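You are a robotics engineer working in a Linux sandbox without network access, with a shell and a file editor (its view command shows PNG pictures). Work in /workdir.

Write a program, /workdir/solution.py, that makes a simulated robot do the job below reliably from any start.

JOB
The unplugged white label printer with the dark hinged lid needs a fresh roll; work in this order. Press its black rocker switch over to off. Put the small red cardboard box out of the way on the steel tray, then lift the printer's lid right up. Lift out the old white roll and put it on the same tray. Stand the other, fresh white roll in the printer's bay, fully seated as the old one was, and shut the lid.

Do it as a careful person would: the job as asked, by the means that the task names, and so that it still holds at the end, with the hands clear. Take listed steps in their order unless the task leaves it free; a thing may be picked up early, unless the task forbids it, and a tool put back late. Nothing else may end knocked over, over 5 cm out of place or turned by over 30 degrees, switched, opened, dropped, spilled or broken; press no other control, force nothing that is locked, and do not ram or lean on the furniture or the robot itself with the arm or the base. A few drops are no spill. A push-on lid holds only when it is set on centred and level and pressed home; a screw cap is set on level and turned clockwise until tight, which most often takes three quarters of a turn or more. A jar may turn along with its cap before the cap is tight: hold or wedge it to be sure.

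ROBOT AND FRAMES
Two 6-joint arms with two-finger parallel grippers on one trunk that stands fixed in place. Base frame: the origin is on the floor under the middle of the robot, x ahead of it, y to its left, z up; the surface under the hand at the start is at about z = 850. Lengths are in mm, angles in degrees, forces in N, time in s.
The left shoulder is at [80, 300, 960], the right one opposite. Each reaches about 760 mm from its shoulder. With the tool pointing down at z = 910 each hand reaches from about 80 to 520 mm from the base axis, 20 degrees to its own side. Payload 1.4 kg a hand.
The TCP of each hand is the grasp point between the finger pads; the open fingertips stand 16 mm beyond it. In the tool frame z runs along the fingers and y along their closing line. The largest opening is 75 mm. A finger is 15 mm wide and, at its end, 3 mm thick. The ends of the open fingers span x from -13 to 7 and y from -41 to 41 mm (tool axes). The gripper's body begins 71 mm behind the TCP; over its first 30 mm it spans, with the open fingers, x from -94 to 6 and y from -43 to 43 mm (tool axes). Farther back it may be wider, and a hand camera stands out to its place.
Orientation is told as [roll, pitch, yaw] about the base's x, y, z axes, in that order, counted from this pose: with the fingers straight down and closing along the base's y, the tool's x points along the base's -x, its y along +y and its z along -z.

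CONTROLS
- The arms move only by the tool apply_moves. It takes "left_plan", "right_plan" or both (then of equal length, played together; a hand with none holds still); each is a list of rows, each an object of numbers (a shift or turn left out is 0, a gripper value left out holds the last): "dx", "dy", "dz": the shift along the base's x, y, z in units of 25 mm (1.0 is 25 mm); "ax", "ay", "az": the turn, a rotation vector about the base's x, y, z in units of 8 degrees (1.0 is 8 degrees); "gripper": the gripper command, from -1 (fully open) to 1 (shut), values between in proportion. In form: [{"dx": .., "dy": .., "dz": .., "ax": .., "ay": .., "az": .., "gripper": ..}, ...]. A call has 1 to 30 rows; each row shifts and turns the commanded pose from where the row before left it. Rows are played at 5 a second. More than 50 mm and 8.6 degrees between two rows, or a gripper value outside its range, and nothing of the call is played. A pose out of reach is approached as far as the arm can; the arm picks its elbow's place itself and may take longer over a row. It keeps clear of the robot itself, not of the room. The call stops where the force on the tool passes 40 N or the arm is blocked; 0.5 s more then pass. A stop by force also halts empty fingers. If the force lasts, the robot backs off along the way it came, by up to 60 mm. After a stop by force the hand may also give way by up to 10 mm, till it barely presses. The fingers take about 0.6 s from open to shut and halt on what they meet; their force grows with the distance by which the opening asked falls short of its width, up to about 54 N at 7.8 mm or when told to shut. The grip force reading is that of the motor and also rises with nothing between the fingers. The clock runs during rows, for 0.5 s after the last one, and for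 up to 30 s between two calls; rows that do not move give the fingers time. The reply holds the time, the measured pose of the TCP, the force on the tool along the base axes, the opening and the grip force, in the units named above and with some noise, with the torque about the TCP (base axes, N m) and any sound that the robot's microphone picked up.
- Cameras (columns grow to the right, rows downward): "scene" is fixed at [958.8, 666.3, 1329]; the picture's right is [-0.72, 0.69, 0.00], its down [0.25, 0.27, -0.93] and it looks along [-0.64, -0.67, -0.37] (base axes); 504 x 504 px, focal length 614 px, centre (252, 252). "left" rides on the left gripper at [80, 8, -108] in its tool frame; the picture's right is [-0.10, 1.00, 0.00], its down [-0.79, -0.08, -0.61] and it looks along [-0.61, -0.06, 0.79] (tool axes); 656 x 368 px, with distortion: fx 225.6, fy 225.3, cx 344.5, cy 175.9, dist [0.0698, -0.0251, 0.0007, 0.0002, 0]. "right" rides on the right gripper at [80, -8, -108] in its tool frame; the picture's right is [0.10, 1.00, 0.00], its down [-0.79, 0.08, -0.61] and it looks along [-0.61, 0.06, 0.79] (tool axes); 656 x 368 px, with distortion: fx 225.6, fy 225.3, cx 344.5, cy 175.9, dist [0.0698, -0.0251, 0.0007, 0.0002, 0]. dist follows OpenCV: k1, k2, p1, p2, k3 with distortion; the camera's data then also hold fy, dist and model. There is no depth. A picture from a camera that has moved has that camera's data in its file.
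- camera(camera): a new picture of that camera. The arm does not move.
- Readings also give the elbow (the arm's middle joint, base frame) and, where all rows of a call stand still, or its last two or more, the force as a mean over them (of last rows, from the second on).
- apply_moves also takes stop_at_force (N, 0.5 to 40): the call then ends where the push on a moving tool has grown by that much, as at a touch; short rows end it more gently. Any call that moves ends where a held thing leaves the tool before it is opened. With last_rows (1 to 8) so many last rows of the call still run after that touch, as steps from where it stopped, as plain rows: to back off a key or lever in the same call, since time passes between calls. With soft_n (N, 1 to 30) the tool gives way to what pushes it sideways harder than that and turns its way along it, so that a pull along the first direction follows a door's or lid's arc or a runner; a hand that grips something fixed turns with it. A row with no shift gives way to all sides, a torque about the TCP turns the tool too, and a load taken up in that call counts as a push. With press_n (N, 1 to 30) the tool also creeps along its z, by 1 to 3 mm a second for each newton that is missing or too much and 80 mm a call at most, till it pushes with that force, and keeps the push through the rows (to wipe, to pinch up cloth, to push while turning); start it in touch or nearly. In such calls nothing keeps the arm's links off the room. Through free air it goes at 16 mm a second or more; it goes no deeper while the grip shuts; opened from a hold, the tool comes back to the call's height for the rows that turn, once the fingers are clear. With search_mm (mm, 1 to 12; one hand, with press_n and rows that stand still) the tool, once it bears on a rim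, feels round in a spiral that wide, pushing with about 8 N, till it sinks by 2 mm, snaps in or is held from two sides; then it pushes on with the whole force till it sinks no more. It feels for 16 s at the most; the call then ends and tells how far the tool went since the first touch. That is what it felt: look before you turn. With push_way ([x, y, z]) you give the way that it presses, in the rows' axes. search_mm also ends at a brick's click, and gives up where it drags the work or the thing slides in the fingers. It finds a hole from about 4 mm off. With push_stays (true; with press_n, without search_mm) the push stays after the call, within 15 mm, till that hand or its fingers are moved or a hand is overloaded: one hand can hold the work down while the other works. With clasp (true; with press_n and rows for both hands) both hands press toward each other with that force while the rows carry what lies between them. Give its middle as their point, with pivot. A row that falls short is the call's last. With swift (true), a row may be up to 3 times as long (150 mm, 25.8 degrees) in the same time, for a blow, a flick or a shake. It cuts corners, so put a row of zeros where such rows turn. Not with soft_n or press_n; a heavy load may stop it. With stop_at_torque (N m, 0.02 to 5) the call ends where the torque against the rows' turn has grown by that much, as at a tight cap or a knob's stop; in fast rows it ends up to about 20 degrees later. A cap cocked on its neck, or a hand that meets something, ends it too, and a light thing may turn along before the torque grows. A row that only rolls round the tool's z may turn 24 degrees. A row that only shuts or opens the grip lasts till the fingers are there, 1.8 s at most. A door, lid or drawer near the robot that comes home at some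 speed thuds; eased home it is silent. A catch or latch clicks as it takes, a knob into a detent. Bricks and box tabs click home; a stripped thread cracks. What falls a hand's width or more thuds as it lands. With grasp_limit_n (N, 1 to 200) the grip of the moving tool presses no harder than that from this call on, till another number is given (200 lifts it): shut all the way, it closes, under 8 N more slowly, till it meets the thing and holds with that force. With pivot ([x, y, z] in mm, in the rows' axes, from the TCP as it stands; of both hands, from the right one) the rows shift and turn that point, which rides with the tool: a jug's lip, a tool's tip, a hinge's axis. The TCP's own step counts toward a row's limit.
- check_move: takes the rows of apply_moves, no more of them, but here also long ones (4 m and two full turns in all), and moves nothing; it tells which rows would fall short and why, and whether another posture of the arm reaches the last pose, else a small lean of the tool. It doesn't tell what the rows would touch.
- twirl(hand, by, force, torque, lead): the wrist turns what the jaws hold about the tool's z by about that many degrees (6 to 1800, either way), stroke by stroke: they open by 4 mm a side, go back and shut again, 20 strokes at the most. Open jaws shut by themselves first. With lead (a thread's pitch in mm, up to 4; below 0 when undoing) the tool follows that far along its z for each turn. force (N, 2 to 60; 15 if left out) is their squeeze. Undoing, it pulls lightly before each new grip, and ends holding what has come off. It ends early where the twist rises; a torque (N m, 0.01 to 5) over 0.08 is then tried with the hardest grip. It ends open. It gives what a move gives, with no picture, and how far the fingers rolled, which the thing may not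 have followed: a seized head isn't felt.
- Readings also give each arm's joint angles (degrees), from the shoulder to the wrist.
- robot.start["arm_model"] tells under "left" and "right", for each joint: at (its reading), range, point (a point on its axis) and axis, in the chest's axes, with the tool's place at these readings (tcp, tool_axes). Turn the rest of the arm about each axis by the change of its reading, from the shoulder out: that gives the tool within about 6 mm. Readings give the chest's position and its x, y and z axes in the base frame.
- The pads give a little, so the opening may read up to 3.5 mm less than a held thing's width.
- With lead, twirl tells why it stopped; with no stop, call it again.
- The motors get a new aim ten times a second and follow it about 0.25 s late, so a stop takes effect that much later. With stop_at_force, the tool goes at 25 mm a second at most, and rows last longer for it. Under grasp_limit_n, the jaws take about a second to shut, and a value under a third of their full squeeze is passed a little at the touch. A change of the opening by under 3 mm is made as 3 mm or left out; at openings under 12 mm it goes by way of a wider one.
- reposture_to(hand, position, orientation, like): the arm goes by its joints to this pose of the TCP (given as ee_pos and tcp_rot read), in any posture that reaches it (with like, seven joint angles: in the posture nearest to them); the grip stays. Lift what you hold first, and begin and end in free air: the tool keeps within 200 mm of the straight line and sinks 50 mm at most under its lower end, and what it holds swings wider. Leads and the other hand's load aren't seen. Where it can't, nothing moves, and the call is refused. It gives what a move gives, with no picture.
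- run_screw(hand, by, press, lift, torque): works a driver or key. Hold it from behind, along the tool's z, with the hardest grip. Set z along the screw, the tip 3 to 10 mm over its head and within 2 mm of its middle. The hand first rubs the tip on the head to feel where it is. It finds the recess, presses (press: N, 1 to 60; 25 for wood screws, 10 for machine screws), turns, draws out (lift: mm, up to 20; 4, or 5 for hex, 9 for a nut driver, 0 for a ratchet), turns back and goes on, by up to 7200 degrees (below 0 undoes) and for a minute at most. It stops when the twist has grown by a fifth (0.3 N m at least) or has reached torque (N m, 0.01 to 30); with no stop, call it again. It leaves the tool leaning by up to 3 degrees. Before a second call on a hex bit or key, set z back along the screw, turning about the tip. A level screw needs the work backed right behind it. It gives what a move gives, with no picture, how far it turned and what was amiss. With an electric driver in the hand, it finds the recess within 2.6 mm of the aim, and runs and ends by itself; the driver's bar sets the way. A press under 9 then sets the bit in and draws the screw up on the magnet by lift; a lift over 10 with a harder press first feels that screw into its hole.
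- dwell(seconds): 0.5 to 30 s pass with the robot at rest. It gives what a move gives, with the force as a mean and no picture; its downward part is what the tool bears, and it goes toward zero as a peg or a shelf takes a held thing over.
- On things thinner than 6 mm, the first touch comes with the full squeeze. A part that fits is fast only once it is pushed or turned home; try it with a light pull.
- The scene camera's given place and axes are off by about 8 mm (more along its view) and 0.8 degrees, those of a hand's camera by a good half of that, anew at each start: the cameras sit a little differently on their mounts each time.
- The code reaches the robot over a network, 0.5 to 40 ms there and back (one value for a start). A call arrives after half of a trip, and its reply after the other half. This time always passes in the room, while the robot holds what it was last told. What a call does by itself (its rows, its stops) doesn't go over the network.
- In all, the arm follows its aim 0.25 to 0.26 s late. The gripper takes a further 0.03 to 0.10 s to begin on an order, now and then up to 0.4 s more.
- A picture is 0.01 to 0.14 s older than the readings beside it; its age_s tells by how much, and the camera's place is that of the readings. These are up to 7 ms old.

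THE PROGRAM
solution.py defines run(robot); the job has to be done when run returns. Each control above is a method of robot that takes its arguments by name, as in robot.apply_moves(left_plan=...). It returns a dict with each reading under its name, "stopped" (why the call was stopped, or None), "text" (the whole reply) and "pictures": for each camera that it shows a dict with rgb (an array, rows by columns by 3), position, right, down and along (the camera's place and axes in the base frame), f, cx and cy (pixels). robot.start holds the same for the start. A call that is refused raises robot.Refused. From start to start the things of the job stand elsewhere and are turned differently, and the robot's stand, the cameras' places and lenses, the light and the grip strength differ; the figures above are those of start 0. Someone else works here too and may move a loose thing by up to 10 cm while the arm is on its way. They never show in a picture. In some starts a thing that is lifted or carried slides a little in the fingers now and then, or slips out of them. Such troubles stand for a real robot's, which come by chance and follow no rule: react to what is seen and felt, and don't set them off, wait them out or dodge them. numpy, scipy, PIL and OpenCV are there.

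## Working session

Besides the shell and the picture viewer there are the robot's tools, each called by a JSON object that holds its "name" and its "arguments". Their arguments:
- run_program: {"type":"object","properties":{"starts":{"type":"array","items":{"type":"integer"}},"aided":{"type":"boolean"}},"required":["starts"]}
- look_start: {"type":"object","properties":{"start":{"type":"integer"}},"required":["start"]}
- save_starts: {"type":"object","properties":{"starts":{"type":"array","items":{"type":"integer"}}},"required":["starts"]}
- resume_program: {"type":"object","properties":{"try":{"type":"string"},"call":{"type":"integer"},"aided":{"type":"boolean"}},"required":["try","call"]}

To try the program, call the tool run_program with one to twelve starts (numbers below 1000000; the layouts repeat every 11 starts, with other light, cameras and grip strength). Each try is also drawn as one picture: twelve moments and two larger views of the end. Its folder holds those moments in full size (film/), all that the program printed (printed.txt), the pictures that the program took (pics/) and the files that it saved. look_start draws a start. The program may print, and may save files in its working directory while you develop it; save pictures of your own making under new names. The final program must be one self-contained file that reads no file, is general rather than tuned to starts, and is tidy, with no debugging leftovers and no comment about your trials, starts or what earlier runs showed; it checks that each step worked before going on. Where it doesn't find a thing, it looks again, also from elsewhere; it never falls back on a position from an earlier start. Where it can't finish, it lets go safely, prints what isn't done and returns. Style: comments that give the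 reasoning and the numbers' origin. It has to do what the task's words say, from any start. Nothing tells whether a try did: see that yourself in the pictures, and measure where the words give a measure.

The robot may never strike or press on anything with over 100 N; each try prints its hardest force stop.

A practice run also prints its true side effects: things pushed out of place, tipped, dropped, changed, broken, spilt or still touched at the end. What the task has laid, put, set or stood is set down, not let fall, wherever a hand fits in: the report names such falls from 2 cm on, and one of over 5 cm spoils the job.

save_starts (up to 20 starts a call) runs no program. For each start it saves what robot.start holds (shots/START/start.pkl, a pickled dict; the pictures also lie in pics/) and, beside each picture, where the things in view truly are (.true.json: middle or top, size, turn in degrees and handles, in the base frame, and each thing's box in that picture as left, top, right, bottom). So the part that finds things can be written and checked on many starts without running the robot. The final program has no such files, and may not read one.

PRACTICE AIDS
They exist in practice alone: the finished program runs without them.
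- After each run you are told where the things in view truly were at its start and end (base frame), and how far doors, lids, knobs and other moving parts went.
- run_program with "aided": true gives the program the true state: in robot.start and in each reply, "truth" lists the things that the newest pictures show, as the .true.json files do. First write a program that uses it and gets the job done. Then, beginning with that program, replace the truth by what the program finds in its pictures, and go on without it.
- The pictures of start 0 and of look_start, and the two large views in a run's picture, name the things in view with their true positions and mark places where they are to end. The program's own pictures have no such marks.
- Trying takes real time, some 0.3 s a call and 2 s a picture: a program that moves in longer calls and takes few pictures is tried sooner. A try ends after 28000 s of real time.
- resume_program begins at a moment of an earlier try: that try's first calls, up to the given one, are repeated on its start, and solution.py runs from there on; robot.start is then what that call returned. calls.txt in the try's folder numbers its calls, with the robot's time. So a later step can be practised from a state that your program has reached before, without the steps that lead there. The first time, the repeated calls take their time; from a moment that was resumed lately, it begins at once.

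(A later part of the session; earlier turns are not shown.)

```bash
cd /workdir/dev; cat src/00*.py 2>/dev/null; cat src/30_view.py src/40_arm.py
```

```text
# ---------------------------------------------------------------------------
# Seeing: outlines of known shapes are fitted to the edges of a picture.
# ---------------------------------------------------------------------------
# Each tint is a mix of R, G and B, scaled so that a clear edge of that kind
# has a slope of 1 a pixel or more under the room's yellow light.
TINTS = {"dark": np.array([-0.5, -0.5, 0]) / 9, "white": np.array([1, -0.72, 0.15]) / 4.5,
         "blue": np.array([-1, 0, 1]) / 7, "red": np.array([1, -1.5, 0]) / 9,
         "core": np.array([0, -0.6, -0.4]) / 7, "paper": np.array([1, -0.88, 0.1]) / 2.8}


class View:
    """A picture and the pose of its camera (x right, y down, z along)."""

    def __init__(self, picture):
        self.rgb = picture["rgb"].astype(np.float32)
        self.focal = np.array([picture["f"], picture.get("fy", picture["f"])])
        self.centre = np.array([picture["cx"], picture["cy"]]) - 0.5   # pixel centres are whole numbers here
        self.dist = np.array(picture.get("dist", np.zeros(5)), float)
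        axes = np.array([picture["right"], picture["down"], picture["along"]]).T
        self.given = pose(Rotation.from_matrix(axes).as_matrix(), picture["position"])
        self.pose = self.given
        self.open = np.ones(self.rgb.shape[:2], np.uint8)   # 0 where the own gripper is
        self.others = []                                    # solids that may stand in the way
        self._channels = {}

    def channel(self, tint, blur=0.7):
        if (tint, blur) not in self._channels:
            mixed = self.rgb @ TINTS[tint].astype(np.float32)
            self._channels[tint, blur] = cv2.GaussianBlur(mixed, (0, 0), blur)
        return self._channels[tint, blur]

    def project(self, points):
        """Pixels of points; far outside the picture for what the lens cannot
        see (its polynomial folds back beyond a radius of 1.9)."""
        p = (points - self.pose[:3, 3]) @ self.pose[:3, :3]
        xy = p[..., :2] / np.maximum(p[..., 2:], 1e-3)
        x, y = xy[..., 0], xy[..., 1]
        r2 = np.minimum(x * x + y * y, 3.6)
        k1, k2, p1, p2, k3 = self.dist
        gain = 1 + r2 * (k1 + r2 * (k2 + r2 * k3))
        skew = np.stack([2 * p1 * x * y + p2 * (r2 + 2 * x * x), p1 * (r2 + 2 * y * y) + 2 * p2 * x * y], -1)
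        return np.clip((xy * gain[..., None] + skew * (r2 < 3.6)[..., None]) * self.focal + self.centre, -3e3, 3e3)

    def rays(self, pixels):
        matrix = np.array([[self.focal[0], 0, self.centre[0]], [0, self.focal[1], self.centre[1]], [0, 0, 1]])
        xy = cv2.undistortPoints(np.array(pixels, float).reshape(-1, 1, 2), matrix, self.dist)[:, 0]
        return unit(np.c_[xy, np.ones(len(xy))]) @ self.pose[:3, :3].T

    def cover(self, solids):
        """Masks what the solids hide, with 2 pixels to spare."""
        for solid in solids:
            rim = solid.outline(at(self.pose), 0.03)[:, :3]
            pixels = self.project(np.r_[rim, solid.corners])
            hull = cv2.convexHull(np.rint(pixels).astype(np.int32))
            cv2.fillConvexPoly(self.open, hull, 0)
            cv2.polylines(self.open, [hull], True, 0, 4)

    def on_level(self, pixels, z):
        """Where the pixels' rays meet the height z (10 m off if they never do)."""
        rays, eye = self.rays(pixels), at(self.pose)
        reach = (z - eye[2]) / np.where(abs(rays[:, 2]) < 1e-6, 1e-6, rays[:, 2])
        return eye + rays * np.where(reach > 0, np.minimum(reach, 1e4), 1e4)[:, None]

    def shows(self, pixels):
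        h, w = self.open.shape
        u, v = np.rint(pixels).astype(int).T
        inside = (u > 2) & (u < w - 3) & (v > 2) & (v < h - 3)
        return (inside & (self.open[np.clip(v, 0, h - 1), np.clip(u, 0, w - 1)] > 0)).T

    def sees(self, points):
        seen = self.shows(self.project(points))
        for solid in self.others:
            seen &= ~solid.hides(at(self.pose), points)
        return seen

    def colours(self, points):
        u, v = self.project(points).T
        return np.stack([map_coordinates(self.rgb[..., c], [v, u], order=1, mode="nearest").T for c in range(3)], -1)

    def blobs(self, mask, least):
        """Pixel lists of the mask's patches, the largest first."""
        _, labels, stats, _ = cv2.connectedComponentsWithStats(mask.astype(np.uint8) & self.open)
        areas = stats[:, cv2.CC_STAT_AREA]
        return [np.argwhere(labels == i)[:, ::-1] for i in np.argsort(-areas) if i and areas[i] >= least]


class Outline:
    """The visible edge points of a shape that stands at pose T."""

    def __init__(self, view, shape, T, spacing=3.5):
        eye = at(inv(T), at(view.pose))
        rows, tints = [], []
        for part in shape:
            if part.tint:
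                found = part.outline(eye, spacing / view.focal[0])
                for other in shape:
                    if other is not part:
                        found = found[~other.hides(eye, found[:, :3])]
                rows.append(found)
                tints += [part.tint] * len(found)
        rows = np.vstack(rows)
        points = at(T, rows[:, :3])
        keep = view.sees(points)
        self.view, self.share = view, keep.mean() if len(keep) else 0.0
        self.points, self.tints, rows = points[keep], np.array(tints)[keep], rows[keep]
        self.pixels = view.project(self.points)
        self.along = unit(view.project(self.points + rows[:, 3:6] @ T[:3, :3].T * 0.2) - self.pixels)
        outside = view.project(self.points + rows[:, 6:] @ T[:3, :3].T * 0.2) - self.pixels
        self.normals = self.along[:, ::-1] * (1, -1)
        self.normals *= np.sign((self.normals * outside).sum(1))[:, None]

    def sample(self, pixels, blur):
        """Each point's own channel at pixels[point, ...]."""
        values = np.zeros(pixels.shape[:-1])
        for tint in set(self.tints):
            own = self.tints == tint
            values[own] = map_coordinates(self.view.channel(tint, blur), [pixels[own][..., 1], pixels[own][..., 0]],
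                                          order=1, mode="nearest")
        return values

    def edges(self, reach):
        """Offset (pixels, outward) and strength (0 to 1) of the best edge
        within reach of each point; near edges are preferred."""
        t = np.arange(-reach - 1, reach + 1.1, 0.5)
        line = self.pixels[:, None] + self.normals[:, None] * t[:, None]
        profile = np.mean([self.sample(line + self.along[:, None] * s, 0.7) for s in (-1, 0, 1)], 0)
        slope = (profile[:, :-2] - profile[:, 2:]) * self.view.shows(line[:, 1:-1])
        left, mid, right = slope[:, :-2], slope[:, 1:-1], slope[:, 2:]
        peaks = (mid >= left) & (mid >= right) & (mid > 0)
        best = (peaks * np.sqrt(np.clip(mid, 0, 4)) / (1 + (t[2:-2] / reach) ** 2)).argmax(1)
        pick = np.arange(len(best)), best
        bend = np.minimum(left[pick] - 2 * mid[pick] + right[pick], -1e-6)
        offset = t[2:-2][best] + np.clip(0.25 * (left[pick] - right[pick]) / bend, -0.5, 0.5)
        return offset, np.clip(mid[pick], 0, 1) * peaks[pick]

    def scores(self, motions, blur, which=slice(None)):
        """How well the outline, or some of its points, lies on edges after each of many motions."""
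        moved = np.einsum("mij,nj->nmi", motions[:, :3, :3], self.points) + motions[:, :3, 3]
        pixels = self.view.project(moved)
        step = self.normals[:, None] * blur
        contrast = self.sample(pixels - step, blur) - self.sample(pixels + step, blur)
        return (np.clip(contrast / 2, -0.3, 1) * self.view.shows(pixels))[which].mean(0)


class Fit:
    """A shape's pose, moved till its outline lies on the picture's edges.

    The pose may turn about `pivot` and shift, along the base's axes, by about
    `sigma` (3 angles, 3 lengths; or their covariance) from `prior`; `moved` is
    what it did. `match` is the share of the visible outline that was found,
    `count` the number of those points and `info` the picture's inverse
    covariance for the six motions."""

    def __init__(self, view, shape, T, sigma, pivot=None, prior=None, reaches=(7, 5, 3, 2, 2)):
        prior = T if prior is None else prior
        local = at(inv(prior), at(prior) if pivot is None else pivot)
        self.pose, self.match, self.count, self.share = T, 0.0, 0, 0.0
        stiffness = inv(sigma if np.ndim(sigma) == 2 else np.diag(np.square(sigma, dtype=float)))
        for reach in reaches:
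            line = Outline(view, shape, T)
            if len(line.points) < 8:
                return
            offset, strength = line.edges(reach)
            centre = at(T, local)
            moves = [np.cross(np.radians(a), line.points - centre) for a in (X, Y, Z)] + [X, Y, Z]
            slopes = np.stack([((view.project(line.points + 0.05 * m) - line.pixels) * line.normals).sum(1) / 0.05
                               for m in moves], 1)
            moved = np.r_[gap(prior, T)[1], centre - at(prior, local)]
            step = np.zeros(6)
            for scale in reach * np.array([0.6, 0.4, 0.3, 0.3]):
                # Neighbouring points err alike, so each counts as 1.5 px of noise.
                weight = strength / (1 + ((offset - slopes @ step) / scale) ** 2) ** 2 / 1.5 ** 2
                self.info = slopes.T @ (slopes * weight[:, None])
                step = np.linalg.solve(self.info + stiffness, slopes.T @ (weight * offset) - stiffness @ moved)
            T = shift(step[3:]) @ about(step[:3], centre) @ T
        found = (abs(offset - slopes @ step) < 1.2) * np.clip(2 * strength - 0.3, 0, 1)
        self.pose, self.match, self.count, self.share = T, found.mean(), found.sum(), line.share
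        self.moved = moved + step




# ---------------------------------------------------------------------------
# The arms.
# ---------------------------------------------------------------------------
# Link lengths as robot.start["arm_model"] gives them: the first axis, the
# shoulder 20 mm out from it, upper arm, forearm (cranked by 13.76 degrees),
# the wrist's link and the TCP as seen from the wrist's middle.
ROOT, SHOULDER, UPPER, FORE, CRANK, WRIST = np.array([60, 300, 960.0]), 20.0, 264.0, 252.25, 13.76, 74.18
TCP = np.array([44.0, 0, 166.1])
LOWEST, HIGHEST = np.array([-148, -88, 2, -88, 2, -118]), np.array([173, 118, 175, 88, 178, 118])
DOWN = np.diag([-1.0, 1, -1])


class Trouble(Exception):
    """A step cannot be finished."""


def aimed(heading, tilt, roll=0.0):
    """The tool's axes when it leans from straight down toward a heading."""
    return turn(Z * heading) @ turn(-Y * tilt) @ DOWN @ turn(Z * roll)


def forward(side, q):
    steps = ((ROOT * (1, side, 1), -side * q[0] * Z), (SHOULDER * X, q[1] * Y), (UPPER * Z, (q[2] - CRANK) * Y),
             (FORE * Z, (q[3] + CRANK) * Y), (WRIST * Z, -side * (q[4] - 90) * X), (0 * Z, -side * q[5] * Z))
    T = np.eye(4)
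    for (offset, _), rot in zip(steps, turn([vec for _, vec in steps])):
        T = T @ pose(rot, offset)
    return T @ shift(TCP)


def inverse(side, T):
    """Joint angles for poses (elbow up), and by how many mm each is in reach."""
    x, z = T[..., :3, 0], T[..., :3, 2]
    wrist = T[..., :3, 3] - T[..., :3, :3] @ TCP - ROOT * (1, side, 1)
    heading = np.arctan2(wrist[..., 1], wrist[..., 0])
    out = np.stack([np.cos(heading), np.sin(heading), 0 * heading], -1)
    lean = np.arcsin(np.clip((z * np.cross(Z, out)).sum(-1), -1, 1))
    pitch = np.arctan2((z * out).sum(-1), z[..., 2]) % (2 * np.pi)
    far = norm(wrist[..., :2], axis=-1) - SHOULDER - WRIST * np.sin(pitch)
    high = wrist[..., 2] - WRIST * np.cos(pitch)
    span = np.hypot(far, high)
    bend = np.arccos(np.clip((span ** 2 - UPPER ** 2 - FORE ** 2) / (2 * UPPER * FORE), -1, 1))
    lift = np.arctan2(far, high) - np.arctan2(FORE * np.sin(bend), UPPER + FORE * np.cos(bend))
    elbow = bend + np.radians(CRANK)
    unrolled = out * np.cos(pitch)[..., None] - Z * np.sin(pitch)[..., None]
    roll = np.arctan2((np.cross(unrolled, x) * z).sum(-1), (unrolled * x).sum(-1))
    q = np.stack([-side * heading, lift, elbow, pitch - lift - elbow, np.pi / 2 + side * lean, -side * roll], -1)
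    return np.degrees(q), UPPER + FORE - span


class Arm:
    """One arm, steered by its true pose.

    Each joint sticks until its aim leads it by about `band` degrees, and its
    load shifts that by `bias`. The lead is added to every aim, and both
    figures are learnt from how far the joint stops short in free air.
    `error` (six joint offsets, a turn and a shift of the stand) leads from the
    readings to the true pose; World keeps it up to date."""

    BACKLASH = 0.14   # the first joint's link trails its motor by this many degrees

    def __init__(self, robot, name):
        self.robot, self.name, self.side = robot, name, 1 if name == "left" else -1
        self.error = np.zeros(12)
        self.motors, self.slack, self.travelled = None, 0.0, 0.0
        self.read(robot.start)
        self.sent, self.way = forward(self.side, self.q), np.zeros(6)
        self.bias, self.band = np.zeros(6), np.array([0.36, 0.57, 0.58, 0.45, 0.35, 0.3])
        self.doubt = np.tile(np.diag([0.5, 0.12]) ** 2, (6, 1, 1))
        self.mount = np.eye(4)              # the camera in the tool's frame
        self.load, self.hold = None, None   # the thing in the hand, and the tool in that thing's frame
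        # It looks over the bench from home, and leaves the other arm the whole of it from aside.
        self.home = pose(aimed(0, 15), (350, 300 * self.side, 1030))
        self.aside = about(Z * 45 * self.side, ROOT * (1, self.side, 1)) @ self.home

    def read(self, reply):
        motors = np.delete(reply[self.name + "_joint angles"], 2)   # the third reading is a dummy
        if self.motors is not None:
            self.slack = np.clip(self.slack + self.motors[0] - motors[0], -self.BACKLASH, self.BACKLASH)
            self.travelled += norm(motors - self.motors)
        self.motors, self.q = motors, motors + self.slack * np.eye(6)[0]
        self.width = reply[self.name + "_gripper_width"]
        self.force = np.array(reply[self.name + "_contact_force"])
        self.reply = reply

    def stand(self, error):
        return shift(error[9:]) @ about(error[6:9], ROOT * (1, self.side, 1))

    def pose_at(self, q, error=None):
        error = self.error if error is None else error
        return self.stand(error) @ forward(self.side, q + error[:6])

    @property
    def pose(self):
        return self.pose_at(self.q)

    def joints(self, poses):
        return inverse(self.side, inv(self.stand(self.error)) @ poses)[0] - self.error[:6]

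    def ease(self, poses):
        """1 for poses well within reach and joint ranges, below 0 for those
        too near the limits for the aim to lead (8 mm, 3 degrees). A twisted
        wrist costs a little."""
        q, spare = inverse(self.side, inv(self.stand(self.error)) @ poses)
        play = np.minimum(q - self.error[:6] - LOWEST, HIGHEST - q + self.error[:6]).min(-1)
        twist = abs(q[..., 4] - 90) + abs(q[..., 5]) / 2
        return np.minimum(np.minimum((spare - 8) / 25, (play - 3) / 10), 1) * (1 - twist / 1000)

    def send(self, rows, **options):
        """Plays rows; tells whether they ran to their end."""
        for first in range(0, len(rows), 30):
            self.read(self.robot.apply_moves(**{self.name + "_plan": rows[first:first + 30]}, **options))
            if self.reply["stopped"] or "out of reach" in self.reply["text"]:
                self.sent, self.way = forward(self.side, self.q), np.zeros(6)
                self.doubt[:, 0, 0] += 0.7 ** 2
                return False
        return True

    def play(self, path, width=None, free=True, **options):
        """Runs through joint angles, one row each."""
        rows, last = [], self.q
        for q in path:
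            self.way = np.clip(self.way + (q - last) / 0.04, -1, 1)
            aim = forward(self.side, q + self.bias + self.band * self.way)
            d, w = gap(self.sent, aim)
            parts = int(max(norm(d) / 48, norm(w) / 8.4)) + 1   # a row's limits
            row = dict(zip(("dx", "dy", "dz", "ax", "ay", "az"), map(float, np.r_[d / 25, w / 8] / parts)))
            rows += [row if width is None else {**row, "gripper": float(1 - 2 * width / OPEN)}] * parts
            self.sent, last = aim, q
        start = self.q
        done = self.send(rows + [{"dx": 0.0}], **options)
        if done and free and abs(last - self.q).max() < 4:   # more than that is not friction
            self.learn(last - self.q, abs(last - start))
        return done

    def learn(self, short, moved):
        """A Kalman step for the bias and band of each joint that was driven."""
        self.doubt[:, 0, 0] += 0.05 ** 2 + 0.03 ** 2 * moved
        for j in np.flatnonzero(abs(self.way) == 1):
            h = np.array([1, self.way[j]])
            gain = self.doubt[j] @ h / (h @ self.doubt[j] @ h + 0.07 ** 2)
            self.bias[j] = np.clip(self.bias[j] + gain[0] * short[j], -3, 3)
            self.band[j] = np.clip(self.band[j] + gain[1] * short[j], 0.1, 1.1)
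            self.doubt[j] -= np.outer(gain, h @ self.doubt[j])

    def line(self, goal, step=12.0, **options):
        """Goes straight to a pose, `step` mm a row at most."""
        start = self.pose
        d, w = gap(start, goal)
        path = [blend(start, goal, t) for t in pacing(max(norm(d), 4 * norm(w)), step)]
        return self.play(self.joints(np.array(path)), **options)

    def settle(self, goal, within=1.2):
        """Takes out what is left of the way to a pose in free air."""
        for _ in range(6):
            if norm(gap(self.pose, goal)[0]) < within:
                break
            self.line(goal, 6)
        return norm(gap(self.pose, goal)[0])

    def relax(self):
        """Takes the lead off the aim, so that the hand neither presses nor creeps."""
        self.way[:] = 0
        self.play([self.q], free=False)

    def lower(self, goal):
        """Steps down till the hand stays behind its aim, as it does on meeting
        something (1 mm is about 1 N), and tells how far over the goal that was."""
        for height in (18, 10, 5, 2, -1, -4, -7, -10, -13, -16, -19):
            moved = self.line(shift(height * Z) @ goal, 5, free=False)
            above = at(self.pose)[2] - at(goal)[2]
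            if not moved or above - height > 2.5 + np.clip(above, 0, 6):
                break
        self.relax()
        return above

    def grip(self, width, **options):
        return self.send([{"gripper": float(1 - 2 * width / OPEN)}], **options)


def pacing(length, step):
    """Shares of a way for rows that start and end gently."""
    rows = int(np.ceil(length / step * np.pi / 2)) or 1
    return (1 - np.cos(np.pi * np.arange(1, rows + 1) / rows)) / 2
```

```bash
cd /workdir/dev; cat src/50_world.py src/55_find.py src/58_things.py
```

```text
# ---------------------------------------------------------------------------
# The world: where the printer is and where the cameras truly are.
# ---------------------------------------------------------------------------
def search(view, shape, poses, motions, blur, sigma, best=2, prior=None):
    """Fits a shape from the best few of many rough guesses (each pose after
    each motion) and returns the best fit, or None."""
    guesses = []
    for T in poses:
        line = Outline(view, shape, T, 6)
        if len(line.points) > 6:
            scores = line.scores(motions, blur) * min(1, 0.5 + line.share)
            guesses.append((scores.max(), motions[scores.argmax()] @ T))
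    guesses.sort(key=lambda guess: -guess[0])
    fits = [Fit(view, shape, T, sigma, prior=prior) for _, T in guesses[:best]]
    return max(fits, key=lambda fit: fit.match, default=None)


def slides(reach, step, axes=(X, Y)):
    span = np.arange(-reach, reach + 0.1, step)
    return np.array([shift(d) for d in grid(span, span) @ np.array(axes)])


class World:
    """A Kalman filter over the printer's place (x, y, yaw), the scene camera's
    error and both arms' errors. Every picture that shows the printer tells
    where its camera is relative to it, and so where the fingers are."""

    # How far an arm's joints (degrees) and stand (degrees, mm) may be off.
    ARM_DOUBT = np.array([0.7, 1.3, 1.3, 1.9, 1.5, 2.2, 0.3, 0.8, 0.3, 5, 3, 2.5])

    def __init__(self, robot, arms, things):
        self.robot, self.arms = robot, arms
        self.state = np.zeros(33)
        self.slots = {"scene": slice(3, 9), "left": slice(9, 21), "right": slice(21, 33)}
        self.cov = np.diag(np.r_[30, 30, 10, [0.8] * 3, [8] * 3, self.ARM_DOUBT, self.ARM_DOUBT] ** 2)
        self.known, self.lid, self.tray, self.things = False, 0.0, None, things
        for arm in arms:
            arm.error = self.state[self.slots[arm.name]]
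            self.find_mount(arm, View(robot.start["pictures"][arm.name]))

    def find_mount(self, arm, view):
        """The camera may sit a centimetre off its given place on the hand; the
        outline of the open fingers in its picture tells where it is."""
        view.pose = inv(forward(arm.side, arm.motors)) @ view.given
        shape, span = gripper(min(arm.width, OPEN)), np.arange(-13.5, 14, 1.5)
        shifts = np.array([shift(d) for d in grid(span, span, span)])
        rough = shifts[Outline(view, shape, np.eye(4)).scores(shifts, 2).argmax()]
        fit = Fit(view, shape, rough, [0.3] * 3 + [4] * 3, at(view.pose), np.eye(4))
        arm.mount = inv(fit.pose) @ view.pose if fit.match > 0.6 else view.pose

    def printer_at(self, state):
        return level((state[0], state[1], BENCH), state[2])

    @property
    def printer(self):
        return self.printer_at(self.state)

    def loose(self, but=None):
        """The loose things as obstacles, where they were last seen or put."""
        return [part for thing in self.things if thing is not but and thing.pose is not None
                for part in plain(thing.shape[:1], thing.pose)]

    def fixed(self):
        return plain([BODY, HEAD, WELL, PRINT_KEY, SWITCH, CORD], self.printer) if self.known else []

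    def screens(self):
        """What may hide a loose thing."""
        printer = plain(self.printer_shape(), self.printer) if self.known else []
        return printer + ([] if self.tray is None else plain(TRAY_WALLS, self.tray))

    def obstacles(self, but=None):
        return self.screens() + (plain([CORD], self.printer) if self.known else []) + self.loose(but)

    def look(self, arm=None):
        """A new picture from a hand's camera or the scene's, with its true pose."""
        name = arm.name if arm else "scene"
        view, slot = View(self.robot.camera(camera=name)["pictures"][name]), self.slots[name]
        if arm:
            # The errors drift with the posture: 0.15 degrees over 50 of travel.
            self.cov[slot, slot] += np.diag(np.r_[[0.15] * 6, [0] * 3, [0.4] * 3] ** 2) * (arm.travelled / 50 + 0.05)
            arm.travelled, view.pose = 0.0, arm.mount
            view.cover(gripper(arm.width))
            if arm.load:
                arm.load.pose = arm.pose @ inv(arm.hold)
            view.place = lambda state, q=arm.q: arm.pose_at(q, state[slot]) @ arm.mount
        else:
            view.place = lambda state: shift(state[slot][3:]) @ about(state[slot][:3], at(view.given)) @ view.given
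        view.pose, view.others = view.place(self.state), self.loose()
        view.anchored = (self.known and self.register(view)) or (self.find_printer(view) and self.register(view))
        view.sway = 2.0 if view.anchored else 5.0   # how far off, in mm, the camera's height may be
        view.others = []
        return view

    def printer_shape(self):
        return PRINTER + plain(LID, swung(self.lid))

    def register(self, view):
        """Updates the filter from the printer's outline in a picture."""
        P, eye, shape = self.printer, at(view.pose), self.printer_shape()
        slopes = np.zeros((6, len(self.state)))
        for i, nudge in enumerate(np.eye(len(self.state)) * 0.01):
            motion = view.pose @ inv(view.place(self.state + nudge)) @ self.printer_at(self.state + nudge) @ inv(P)
            slopes[:, i] = np.r_[rotvec(motion[:3, :3]), at(motion, eye) - eye] / 0.01
        spread = slopes @ self.cov @ slopes.T + np.diag([0.05] * 3 + [0.3] * 3) ** 2
        line = Outline(view, shape, P, 7)
        if len(line.points) < 15:
            return False
        reach = np.clip(3 * np.sqrt(np.diag(spread)[:3].max()), 1.5, 8)
        span = np.linspace(-reach, reach, 15)
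        turns = np.array([about(w, eye) for w in grid(span, span, span[::2]) @ view.pose[:3, :3].T])
        fits = [Fit(view, shape, T, spread, eye, P) for T in (P, turns[line.scores(turns, 2.5).argmax()] @ P)]
        fit = max(fits, key=lambda fit: fit.match)
        if fit.match < 0.65 or fit.count < 30 or fit.moved @ inv(spread) @ fit.moved > 60:
            return False
        gain = self.cov @ slopes.T @ inv(spread)
        self.state += gain @ fit.moved
        self.cov -= gain @ (spread - inv(fit.info + inv(spread))) @ gain.T
        view.pose, self.known = view.place(self.state), True
        return True

    def find_printer(self, view):
        """Looks for the printer anywhere in a picture, by its blue print head."""
        red, green, blue = view.rgb.transpose(2, 0, 1)
        head, fits = HEAD.corners.mean(0), []
        for blob in view.blobs((blue > 1.1 * red + 4) & (blue > 0.92 * green) & (blue > 30), 12)[:4]:
            spot = view.on_level([blob.mean(0)], BENCH + head[2])[0]
            if 250 < spot[0] < 800 and abs(spot[1]) < 550:
                poses = [level(spot, yaw) @ shift(-head) for yaw in range(0, 360, 10)]
                fits.append(search(view, self.printer_shape(), poses, slides(24, 4), 3, [2.5, 2.5, 8, 15, 15, 8], 3))
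        fit = max(filter(None, fits), key=lambda fit: fit.match * min(fit.count, 90), default=None)
        if fit is None or fit.match < 0.72 or fit.count < 70:
            return False
        self.state[:3] = *at(fit.pose)[:2], yaw_of(fit.pose)
        self.cov[:3], self.cov[:, :3] = 0, 0
        self.cov[:3, :3] = np.diag([25, 25, 6.0]) ** 2
        return True


# ---------------------------------------------------------------------------
# Finding the loose things and the state of the printer's parts.
# Colours are told by their ratios, which the light changes little: green over
# red is about 0.3 on the box, 0.6 on a roll's core, 0.75 on the steel tray,
# 0.85 on white and 1 on the bench.
# ---------------------------------------------------------------------------
def ratios(rgb):
    return rgb[..., 1] / (rgb[..., 0] + 1), rgb[..., 2] / (rgb[..., 0] + 1)


def is_red(rgb):
    return (ratios(rgb)[0] < 0.47) & (rgb[..., 0] > 45)


def is_brown(rgb):
    green, blue = ratios(rgb)
    return (green > 0.48) & (green < 0.71) & (blue < 0.34) & (rgb[..., 0] > 45)


def inside(T, point, half):
    """Whether a point lies over the rectangle of these half sizes round pose T."""
    return (abs(at(inv(T), point)[:2]) < half).all()


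def ring(radius, z, n=12):
    angles = np.arange(n) * 2 * np.pi / n
    return np.c_[radius * np.cos(angles), radius * np.sin(angles), np.full(n, z)]


def resting_spots(world, view, pixel, rise):
    """Where a pixel's ray runs `rise` mm over a surface that a thing can rest on."""
    P = world.printer
    surfaces = [(0.0, None, None), (56.2, P @ shift(0, 28, 0), (62, 79))]
    surfaces.append((LID_TOP, P @ shift(0, 57, 0), (52, 52)) if world.lid < 10 else (BAY[2], P @ shift(BAY), (22, 22)))
    spots = []
    for height, frame, half in surfaces:
        spot = view.on_level([pixel], BENCH + height + rise)[0] - Z * rise
        if frame is not None:
            fits = inside(frame, spot, half) and (height > 57 or not inside(P @ shift(BAY), spot, (40, 40)))
        else:
            fits = 300 < spot[0] < 800 and abs(spot[1]) < 650 and not inside(P, spot, (60, 105))
            if world.tray is not None and inside(world.tray, spot, TRAY_HALF):
                spot = view.on_level([pixel], BENCH + TRAY_FLOOR + rise)[0] - Z * rise
        if fits:
            spots.append(spot)
    return spots


def overlap(view, solid, pixels):
    """Intersection over union of a solid's visible silhouette and the hull of some pixels."""
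    masks = np.zeros((2, *view.open.shape), np.uint8)
    for mask, points in zip(masks, (np.rint(view.project(solid.corners)), pixels)):
        cv2.fillConvexPoly(mask, cv2.convexHull(points.astype(np.int32)), 1)
    masks &= view.open
    return masks.all(0).sum() / masks.any(0).sum()


def best_of(fits):
    """The best fit as a list, which is empty if there is none."""
    return sorted(filter(None, fits), key=lambda fit: -fit.match)[:1]


def see_boxes(world, view):
    """Fits of the box on the red patches of a picture."""
    mask = cv2.morphologyEx(is_red(view.rgb).astype(np.uint8), cv2.MORPH_CLOSE, np.ones((5, 5)))
    found = []
    for blob in view.blobs(mask, 40)[:6]:
        hull, fits = cv2.convexHull(blob)[:, 0], []
        rays = view.rays(hull)
        for spot in resting_spots(world, view, hull.mean(0), 9):
            # The box is 35 to 80 mm across, whichever way it is seen.
            if 28 < norm(rays[:, None] - rays, axis=-1).max() * norm(spot - at(view.pose)) < 130:
                poses = [level(spot, yaw) for yaw in range(0, 180, 10)]
                fits.append(search(view, BOX, poses, slides(24, 3), 2, [1, 1, 8, 8, 8, view.sway], 3))
        found += best_of(fit for fit in fits if fit and fit.match > 0.68 and fit.count > 14 and fit.share > 0.5
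                         and overlap(view, BOX[0].moved(fit.pose), hull) > (0.55 if fit.match > 0.85 else 0.72))
    return found


def see_rolls(world, view):
    """Fits of a roll on the brown patches that have a core's size and a white ring."""
    found = []
    for blob in view.blobs(is_brown(view.rgb), 12)[:40]:
        fits = []
        for spot in resting_spots(world, view, blob.mean(0), ROLL_HEIGHT):
            T = level(spot)
            # What seems to stand on the lid is the old roll, seen through it.
            if not spot[2] < min(BENCH + LID_TOP - 5, at(view.pose)[2] - ROLL_HEIGHT) or overlap(view, ROLL[1].moved(T), blob) < 0.5:
                continue
            around = at(T, ring(20, ROLL_HEIGHT))
            around = view.colours(around[view.sees(around)])
            core = view.rgb[blob[:, 1], blob[:, 0]].mean(0)
            if len(around) >= 4 and (around[:, 2] > 1.5 * core[2]).mean() > 0.7:
                fits.append(search(view, ROLL, [T], slides(9, 1.5), 1.5, [1, 1, 1, 6, 6, view.sway]))
        found += best_of(fit for fit in fits if fit and fit.match > 0.45 and fit.count > 12)
    return found


def see_rocker(world, view):
    """The rocker's angle, +7 when on and -7 when off, or None if it cannot be told.

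    Its O and I lie 12 mm apart; seen from the side, the one that stands
    higher seems shifted across the rocker."""
    F, across = world.printer @ PANEL, []
    eye = at(inv(F), at(view.pose)) - ROCKER
    for up in (-6, 6):
        patch = ROCKER + grid(np.arange(-4.5, 4.6, 0.5), np.arange(-4, 4.1, 0.5) + up, (0,))
        light = view.colours(at(F, patch))[:, 0]
        if not view.sees(at(F, patch)).all() or np.ptp(light) < 30 or abs(eye[0]) < 0.4 * eye[2]:
            return None
        weight = np.maximum(light - (light.min() + light.max()) / 2, 0)
        across.append(weight @ patch[:, 0] / weight.sum())
    return np.degrees((across[0] - across[1]) * eye[2] / eye[0] / 12)


def see_tray(world, views):
    """The tray's best score (up to 2) and pose.

    The pictures are laid onto the plane of its rim. There the tray is a
    rectangle that is not green, with green bench round it."""
    cell, xs, ys = 4, np.arange(240, 860, 4), np.arange(-700, 700, 4)
    spots, votes = grid(xs, ys, (BENCH + TRAY_RIM,)), 0
    for view in views:
        view.others = plain(world.printer_shape() + [CORD], world.printer) + world.loose()
        votes = votes + view.sees(spots) * np.clip((0.87 - ratios(view.colours(spots))[0]) / 0.05, -1, 1)
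        view.others = []
    votes = np.clip(votes, -1, 1).reshape(len(xs), len(ys)).astype(np.float32)
    span = np.arange(-180, 181, cell)
    best = (-np.inf, None)
    for yaw in range(0, 180, 3):
        beyond = (abs(at(inv(level((0, 0, 0), yaw)), grid(span, span, (0,)))[:, :2]) - TRAY_HALF).max(1)
        floor, rim, bench = beyond < -16, (beyond < 0) & (beyond >= -16), (beyond >= 0) & (beyond < 16)
        kernel = 0.5 * floor / floor.sum() + 0.5 * rim / rim.sum() - bench / bench.sum()
        scores = cv2.filter2D(votes, -1, kernel.reshape(len(span), -1).astype(np.float32), borderType=cv2.BORDER_CONSTANT)
        scores[(xs < 380) | (xs > 700)] = -2
        i, j = np.unravel_index(scores.argmax(), scores.shape)
        best = max(best, (scores[i, j], level((xs[i], ys[j], BENCH), yaw)), key=lambda pair: pair[0])
    return best


def tray_stays(world, view):
    """Whether a picture shows no bench within the tray's rim. Up to 7 of these
    points look green when it is in place, 17 or more when it is 40 mm off."""
    points = at(world.tray, grid(range(-75, 76, 10), range(-115, 116, 10), (TRAY_RIM,)))
    view.others = plain(world.printer_shape(), world.printer) + world.loose()
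    green, view.others = ratios(view.colours(points[view.sees(points)]))[0] > 0.9, []
    return green.sum() < 15


def see_lid(world, view):
    """The lid's angle whose outline lies best on a picture's edges, and that score."""
    view.others, eye = plain(PRINTER, world.printer) + world.loose(), at(view.pose)
    dark = plain([WELL, HEAD], world.printer)

    def score(angle, blur):
        line = Outline(view, LID, world.printer @ swung(angle))
        if not len(line.points):
            return 0
        # The smoky lid darkens what is light, but has no edge against the printer's dark parts.
        behind = eye + 2000 * view.rays(line.pixels + 2 * line.normals)
        clear = ~np.any([part.hides(eye, behind) for part in dark], 0)
        return line.scores(np.eye(4)[None], blur, clear)[0] * min(1, clear.sum() / 30) if clear.any() else 0

    rough = max(range(0, 101, 4), key=lambda angle: score(angle, 2.5))
    angle = max(np.clip(rough + np.arange(-4, 5), -2, LID_OPEN + 4), key=lambda angle: score(angle, 1.2))
    best, view.others = score(angle, 1.2), []
    return float(angle), best


class Thing:
    """A loose thing of the job, and how it is held.

    It looks the same after a turn by `symmetry`. The fingers open by `spare`
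    beyond its width and stay `foot` over its base; it is raised by `lift`
    before it moves sideways. `pose` is where it was last seen or put, and
    `range` how far from there it is looked for."""

    NEAR, ANYWHERE = 130.0, 1500.0   # someone may move it by up to 100 mm

    def __init__(self, name, shape, see, symmetry, spare, squeeze, foot, lift):
        self.name, self.shape, self.see, self.symmetry = name, shape, see, symmetry
        self.spare, self.squeeze, self.foot, self.lift = spare, squeeze, foot, lift
        self.height, self.width = shape[0].corners[:, 2].max(), self.across(Y)
        self.expect(None, self.ANYWHERE)

    def across(self, direction):
        return np.ptp(self.shape[0].corners @ direction)

    @property
    def opening(self):
        return min(self.width + self.spare, OPEN)

    def expect(self, T, within=NEAR):
        self.pose, self.range, self.blur = T, within, np.inf

    def update(self, fit, view):
        """Takes a fit's pose, unless a better picture has told much the same."""
        sight = at(view.pose) - at(fit.pose, self.height * Z)
        blur = 0.006 * view.sway * norm(sight) / max(unit(sight)[2], 0.05)   # 0.7 degrees or more, along the bench
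        if norm(sight) < 260 or blur < 1.2 * self.blur or norm(at(fit.pose) - at(self.pose)) > blur + self.blur:
            # Of the turns that look alike, the one nearest to the last is kept.
            last, alike = 0 if self.pose is None else yaw_of(self.pose), self.symmetry
            self.expect(level(at(fit.pose), last + (yaw_of(fit.pose) - last + alike / 2) % alike - alike / 2))
            self.blur = blur

    def track(self, view):
        """Its fit near its last place, or None. This also works where it is partly hidden or seen from the side."""
        sight = unit(at(self.pose) - at(view.pose))
        side = unit(np.cross(sight, Z))
        fit = search(view, self.shape, [self.pose], slides(12, 1.5, (side, np.cross(side, sight))), 1.5,
                     [1, 1, 4, 5, 5, view.sway], prior=self.pose)
        return fit if fit and fit.match > 0.78 and fit.count > 15 else None

    def alike(self, T):
        """The poses in which it is the same as at pose T."""
        return np.array([T @ level(0 * Z, yaw) for yaw in range(0, 360, self.symmetry)])

    def grasp(self, tilt):
        """The tool in the thing's frame; the pads bear 6 mm beyond the TCP."""
        rot = aimed(0, tilt)
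        return pose(rot, (-6 * rot[0, 2], 0, self.foot - tip_corners(rot)[:, 2].min()))

    def doubt(self, fit):
        """Below 1 if a fit can be this thing: the farther off, the better it has to match."""
        distance = 500 if self.pose is None else norm(at(fit.pose) - at(self.pose))
        wide = 0.35 if self.range > self.NEAR else 0
        return np.inf if distance > self.range else 1 - fit.match + wide + 0.5 * distance / self.range


def red_box():
    # Card dents, so it is held lightly.
    return Thing("red box", BOX, see_boxes, symmetry=180, spare=27, squeeze=15, foot=4, lift=20)


def label_roll(name):
    # The bay is 21 mm deep, so a roll is held by its upper half.
    return Thing(name, ROLL, see_rolls, symmetry=5, spare=16, squeeze=25, foot=25.5, lift=32)


def notice(world, view):
    """Updates the loose things that a picture shows, and returns them."""
    held, seen = [arm.load for arm in world.arms], []
    view.others = world.screens()
    for see in (see_boxes, see_rolls):
        kin = [thing for thing in world.things if thing.see is see]
        # A camera less than 11 degrees over a thing's top cannot tell by itself how far off that is.
        fits = [fit for fit in see(world, view) if unit(at(view.pose) - at(fit.pose, kin[0].height * Z))[2] > 0.19]
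        fits += filter(None, (thing.track(view) for thing in kin if thing.pose is not None))
        while fits and kin:
            fit, thing = min(itertools.product(fits, kin), key=lambda pair: pair[1].doubt(pair[0]))
            if thing.doubt(fit) > 1:
                break
            fits = [other for other in fits if norm(at(other.pose) - at(fit.pose)) > 45]
            kin.remove(thing)
            if thing not in held:
                thing.update(fit, view)
                seen.append(thing)
    view.others = []
    return seen


def see_load(arm, view):
    """The fit of the held thing, which may have slid along the pads or swung about their closing line."""
    axes, pads = arm.pose[:3, :3], at(arm.pose, 6 * Z)
    span = np.arange(-12, 13, 2)
    motions = [shift(axes @ (x, 0, z)) @ about(axes[:, 1] * swing, pads) for x, z, swing in grid(span, span, (-16, -8, 0, 8, 16))]
    frame = np.kron(np.eye(2), axes)
    spread = frame @ np.diag([2, 5, 2, 4, 2, 4]) ** 2 @ frame.T
    T = arm.pose @ inv(arm.hold)
    fits = [Fit(view, arm.load.shape, T, spread), search(view, arm.load.shape, [T], np.array(motions), 1.5, spread)]
    return fits[1] if fits[1] and fits[1].match > fits[0].match + 0.1 else fits[0]
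```

```bash
cd /workdir/dev; cat src/60_plan.py
```

```text
# ---------------------------------------------------------------------------
# Ways through the room.
# ---------------------------------------------------------------------------
HOVER, CLOSE = 55.0, 20.0   # from this far back along its axis the hand takes its aim, and takes it again
CAGE, UNCAGED = 14.0, 28.0  # openings round the lid's 4 mm tab: to lead it with play, and to come and go
OVERSWING = 5.0             # that play and the arm's give make the lid trail the hand by 3 to 4 degrees


def room(poses, points, solids):
    """For each pose, the least clearance (mm) that the points (x, y, z, room
    due) have beyond their due, to the bench and the solids."""
    spots = np.einsum("...ij,mj->...mi", poses[..., :3, :3], points[:, :3]) + poses[..., None, :3, 3]
    clear = spots[..., 2] - BENCH
    for solid in solids:
        clear = np.minimum(clear, solid.depth(spots))
    return (clear - points[:, 3]).min(-1)


def legs(arm, poses, step):
    """Joint angles, one per row, that lead from the present pose through the others."""
    stops, path = [arm.q, *arm.joints(np.array(poses))], []
    for a, b in zip(stops, stops[1:]):
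        d, w = gap(arm.pose_at(a), arm.pose_at(b))
        path += [a + (b - a) * t for t in pacing(max(norm(d), 4 * norm(w), 4 * abs(b - a).max()), step)]
    return path


def travel(arm, goal, points, solids, step=32.0, **options):
    """Goes to a pose by the shortest of some ways (direct, or over points that
    lie higher and nearer to the robot) that keeps clear of the solids."""
    start = arm.pose
    ways = [[]]
    for up, back in grid((0, 25, 50, 90, 140), (0, 40, 90, 150)):
        away = shift(-back, 0, up)
        ways += [[away @ blend(start, goal, t)] for t in (0, 0.5, 1)]
        top = max(at(start)[2], at(goal)[2]) + up
        ways.append([shift(-back, 0, top - at(T)[2]) @ T for T in (start, goal)])
    ways.sort(key=lambda way: norm(np.diff([at(T) for T in (start, *way, goal)], axis=0), axis=1).sum() + 20 * len(way))
    # A way should have 14 mm to spare, but near its ends it cannot have more than they have.
    ends, best = room(np.array([start, goal]), points, solids), (-10.0, None)
    for way in ways:
        if way and arm.ease(np.array(way)).min() < 0:
            continue
        poses = np.array([arm.pose_at(q) for q in legs(arm, [*way, goal], 14)])
        wanted = np.full(len(poses), 14.0)
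        for T, clear in zip((start, goal), ends):
            wanted = np.minimum(wanted, clear - 1.5 + 0.15 * norm(poses[:, :3, 3] - at(T), axis=1))
        spare = room(poses, points, solids) - wanted
        best = max(best, ((spare / np.clip(wanted / 14, 0.3, 1)).min(), way), key=lambda pair: pair[0])
        if best[0] >= 0:
            break
    if best[1] is None:
        raise Trouble(f"the {arm.name} hand finds no clear way")
    return arm.play(legs(arm, [*best[1], goal], step), **options)


def merit(arm, stages, points, solids):
    """Rates many runs of tool poses (stage, run, 4, 4) by reach and room:
    about 1 at best, below 0 if one of them falls short by 4 mm or more."""
    ease = arm.ease(stages).min(0)
    clear = np.full(len(ease), -1.0)
    near = np.flatnonzero(ease > -0.5)
    if len(near):
        clear[near] = np.minimum((room(stages[:, near], points, solids).min(0) + 4) / 8, 2)
    return np.minimum(ease, clear) + 0.04 * (ease + clear)


def backed(tools, back):
    """Tool poses drawn back along their axes. A flat hand also rises over the
    last part, till its camera looks down on the thing by some 16 degrees."""
    drawn = tools @ shift(-back * Z)
    camera = (tools[..., :3, :3] @ (EYE - HOVER * Z))[..., 2]
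    drawn[..., 2, 3] += np.maximum(56 - camera, 0) * max(back - CLOSE, 0) / (HOVER - CLOSE)
    return drawn


def vantage(world, arm, hover, width):
    """A pose behind a hover pose, or None. From there the camera, dipped to 10
    degrees or more, has the printer in view and tells the arm's error in much the same posture."""
    ahead = unit(hover[:3, 2] * (1, 1, 0))
    dip = max(np.degrees(np.arcsin((hover[:3, :3] @ GAZE)[2])) + 10, 0)
    dipped = about(np.cross(Z, ahead) * dip, at(hover, EYE)) @ hover
    for nearer, back in grid((0, 30, 60), (75, 110)):
        far = shift(10 * Z - back * ahead - nearer * X) @ dipped
        if merit(arm, far[None, None], hand_points(width), world.obstacles()) > 0.6:
            return far
    return None


def handling(world, arm, thing, tools):
    """The merit of tool poses for taking or leaving a thing."""
    stages = [backed(tools, back) for back in (0, CLOSE, HOVER)] + [shift(thing.lift * Z) @ tools]
    return merit(arm, np.array(stages), hand_points(thing.opening), world.obstacles(thing))


def plan_move(world, thing, targets, stops):
    """The arm and grasp that take a thing to one of the target poses, and None.
    If no one grasp does that well, they take it to one of the stops (a full
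    turn of poses on one spot), and that stop's index takes the place of None."""
    tilts, sides = np.arange(14, 67, 4), turns(0 * Z, min(thing.symmetry, 90))
    # A grasp with under 5 mm a side to spare is the last resort.
    tight = np.array([thing.across(side[:3, 1]) > OPEN - 10 for side in sides]) * 0.9

    def table(arm, poses):
        return np.array([handling(world, arm, thing, poses @ thing.grasp(tilt)) for tilt in tilts])

    take = {arm: table(arm, thing.pose @ sides) - tight for arm in world.arms}
    leave = {arm: table(arm, targets).max(1) for arm in world.arms}
    options = [(arm, leave[arm], [None] * len(tilts)) for arm in world.arms]
    if stops is not None and max(np.minimum(take[arm].max(1), leave[arm]).max() for arm in world.arms) < 0.3:
        rest = {arm: table(arm, stops) for arm in world.arms}
        onward = np.max([np.minimum(rest[arm], leave[arm][:, None]).max(0) for arm in world.arms], 0)
        onward = np.max([np.roll(onward, round(yaw / 360 * len(stops))) for yaw in range(0, 360, thing.symmetry)], 0)
        for arm in world.arms:
            via = np.minimum(rest[arm], onward) + 0.05 * (rest[arm] + onward) - 0.4   # a stop is a second risk
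            options.append((arm, via.max(1), via.argmax(1)))
    best = (-0.2, None)
    for arm, after, stop in options:
        first = take[arm].max(1)
        # A steeper hand sees more and sweeps less of the bench.
        scores = np.minimum(first, after) + 0.05 * (first + after) - 0.01 * np.maximum(tilts - 40, 0)
        i = scores.argmax()
        grasp = sides[take[arm][i].argmax()] @ thing.grasp(tilts[i])
        best = max(best, (scores[i], (arm, grasp, stop[i])), key=lambda pair: pair[0])
    if best[1] is None:
        raise Trouble(f"no hand can take the {thing.name} where it belongs")
    return best[1]


def plan_press(world):
    """The arm and the tool's pose, in the panel's frame, at which the lowest
    corner of the shut fingers touches the O end of the rocker."""
    F, tools = world.printer @ PANEL, []
    for heading, tilt, roll in grid(range(-90, 91, 10), range(15, 61, 5), range(-60, 61, 15)):
        rot = F[:3, :3].T @ aimed(heading, tilt, roll)
        corners = tip_corners(rot)
        weight = np.exp(-corners[:, 2])
        touch = np.r_[weight @ corners[:, :2] / weight.sum(), corners[:, 2].min()]
        tools.append(pose(rot, ROCKER + (0, 7.5, 1) - touch))
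    tools = np.array(tools)
    tools = tools[tools[:, 2, 2] < -np.cos(np.radians(50))]   # flatter than that, the fingers would skid
    stages = np.array([F @ shift(height * Z) @ tools for height in (6, 35, 65)])
    # The rocker's state shows only to a camera that looks across it.
    eyes = tools[:, :3, 3] + tools[:, :3, :3] @ EYE + 65 * Z - ROCKER
    bonus = -0.5 * tools[:, 2, 2] + 0.5 * np.minimum(abs(eyes[:, 0]) / eyes[:, 2], 0.7)
    scores = np.array([merit(arm, stages, hand_points(0), world.obstacles()) for arm in world.arms])
    which, i = np.unravel_index((np.minimum(scores, 0.7) + 0.1 * scores + bonus).argmax(), scores.shape)
    if scores[which, i] < 0:
        raise Trouble("no hand reaches the switch")
    return world.arms[which], tools[i]


def plan_cage(world):
    """The arm and the tool's pose, in the lid's frame, that has one finger over
    the lid's tab and one under it and can follow the lid's whole arc."""
    tools = []
    for heading, tilt, roll in grid(range(0, 181, 5), (70, 75, 80, 85, 90), (90, -90)):
        rot = aimed(heading, tilt, roll)
        tip = tip_corners(rot, CAGE)
        # The tips end 4.5 mm short of the hood and 6 mm short of the tab's middle.
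        x, y = -tip[:, 0].mean() - 6 * rot[0, 2], HOOD.corners[:, 1].min() - 4.5 - tip[:, 1].max()
        tools.append(pose(rot, (x, y, TAB.corners[:, 2].mean() + 0.5 - 6 * rot[2, 2])))
    tools, P, around = np.array(tools), world.printer, world.fixed() + world.loose()
    scores = []
    for arm in world.arms:
        arc = np.array([P @ swung(angle) @ tools for angle in np.linspace(-OVERSWING, LID_OPEN + OVERSWING, 7)])
        score = merit(arm, arc, hand_points(CAGE), around)
        for lid in (P, P @ swung(LID_OPEN)):
            stages = np.array([lid @ tools @ shift(-back * Z) for back in (0, HOVER / 2, HOVER)])
            score = np.minimum(score, merit(arm, stages, hand_points(UNCAGED), around + plain([HOOD], lid)))
        # Fingers that come more from the front have more of the tab between them.
        scores.append(score + 0.3 * tools[:, 1, 2])
    which, i = np.unravel_index(np.argmax(scores), np.shape(scores))
    if scores[which][i] < 0:
        raise Trouble("no hand can follow the lid")
    return world.arms[which], tools[i]
```

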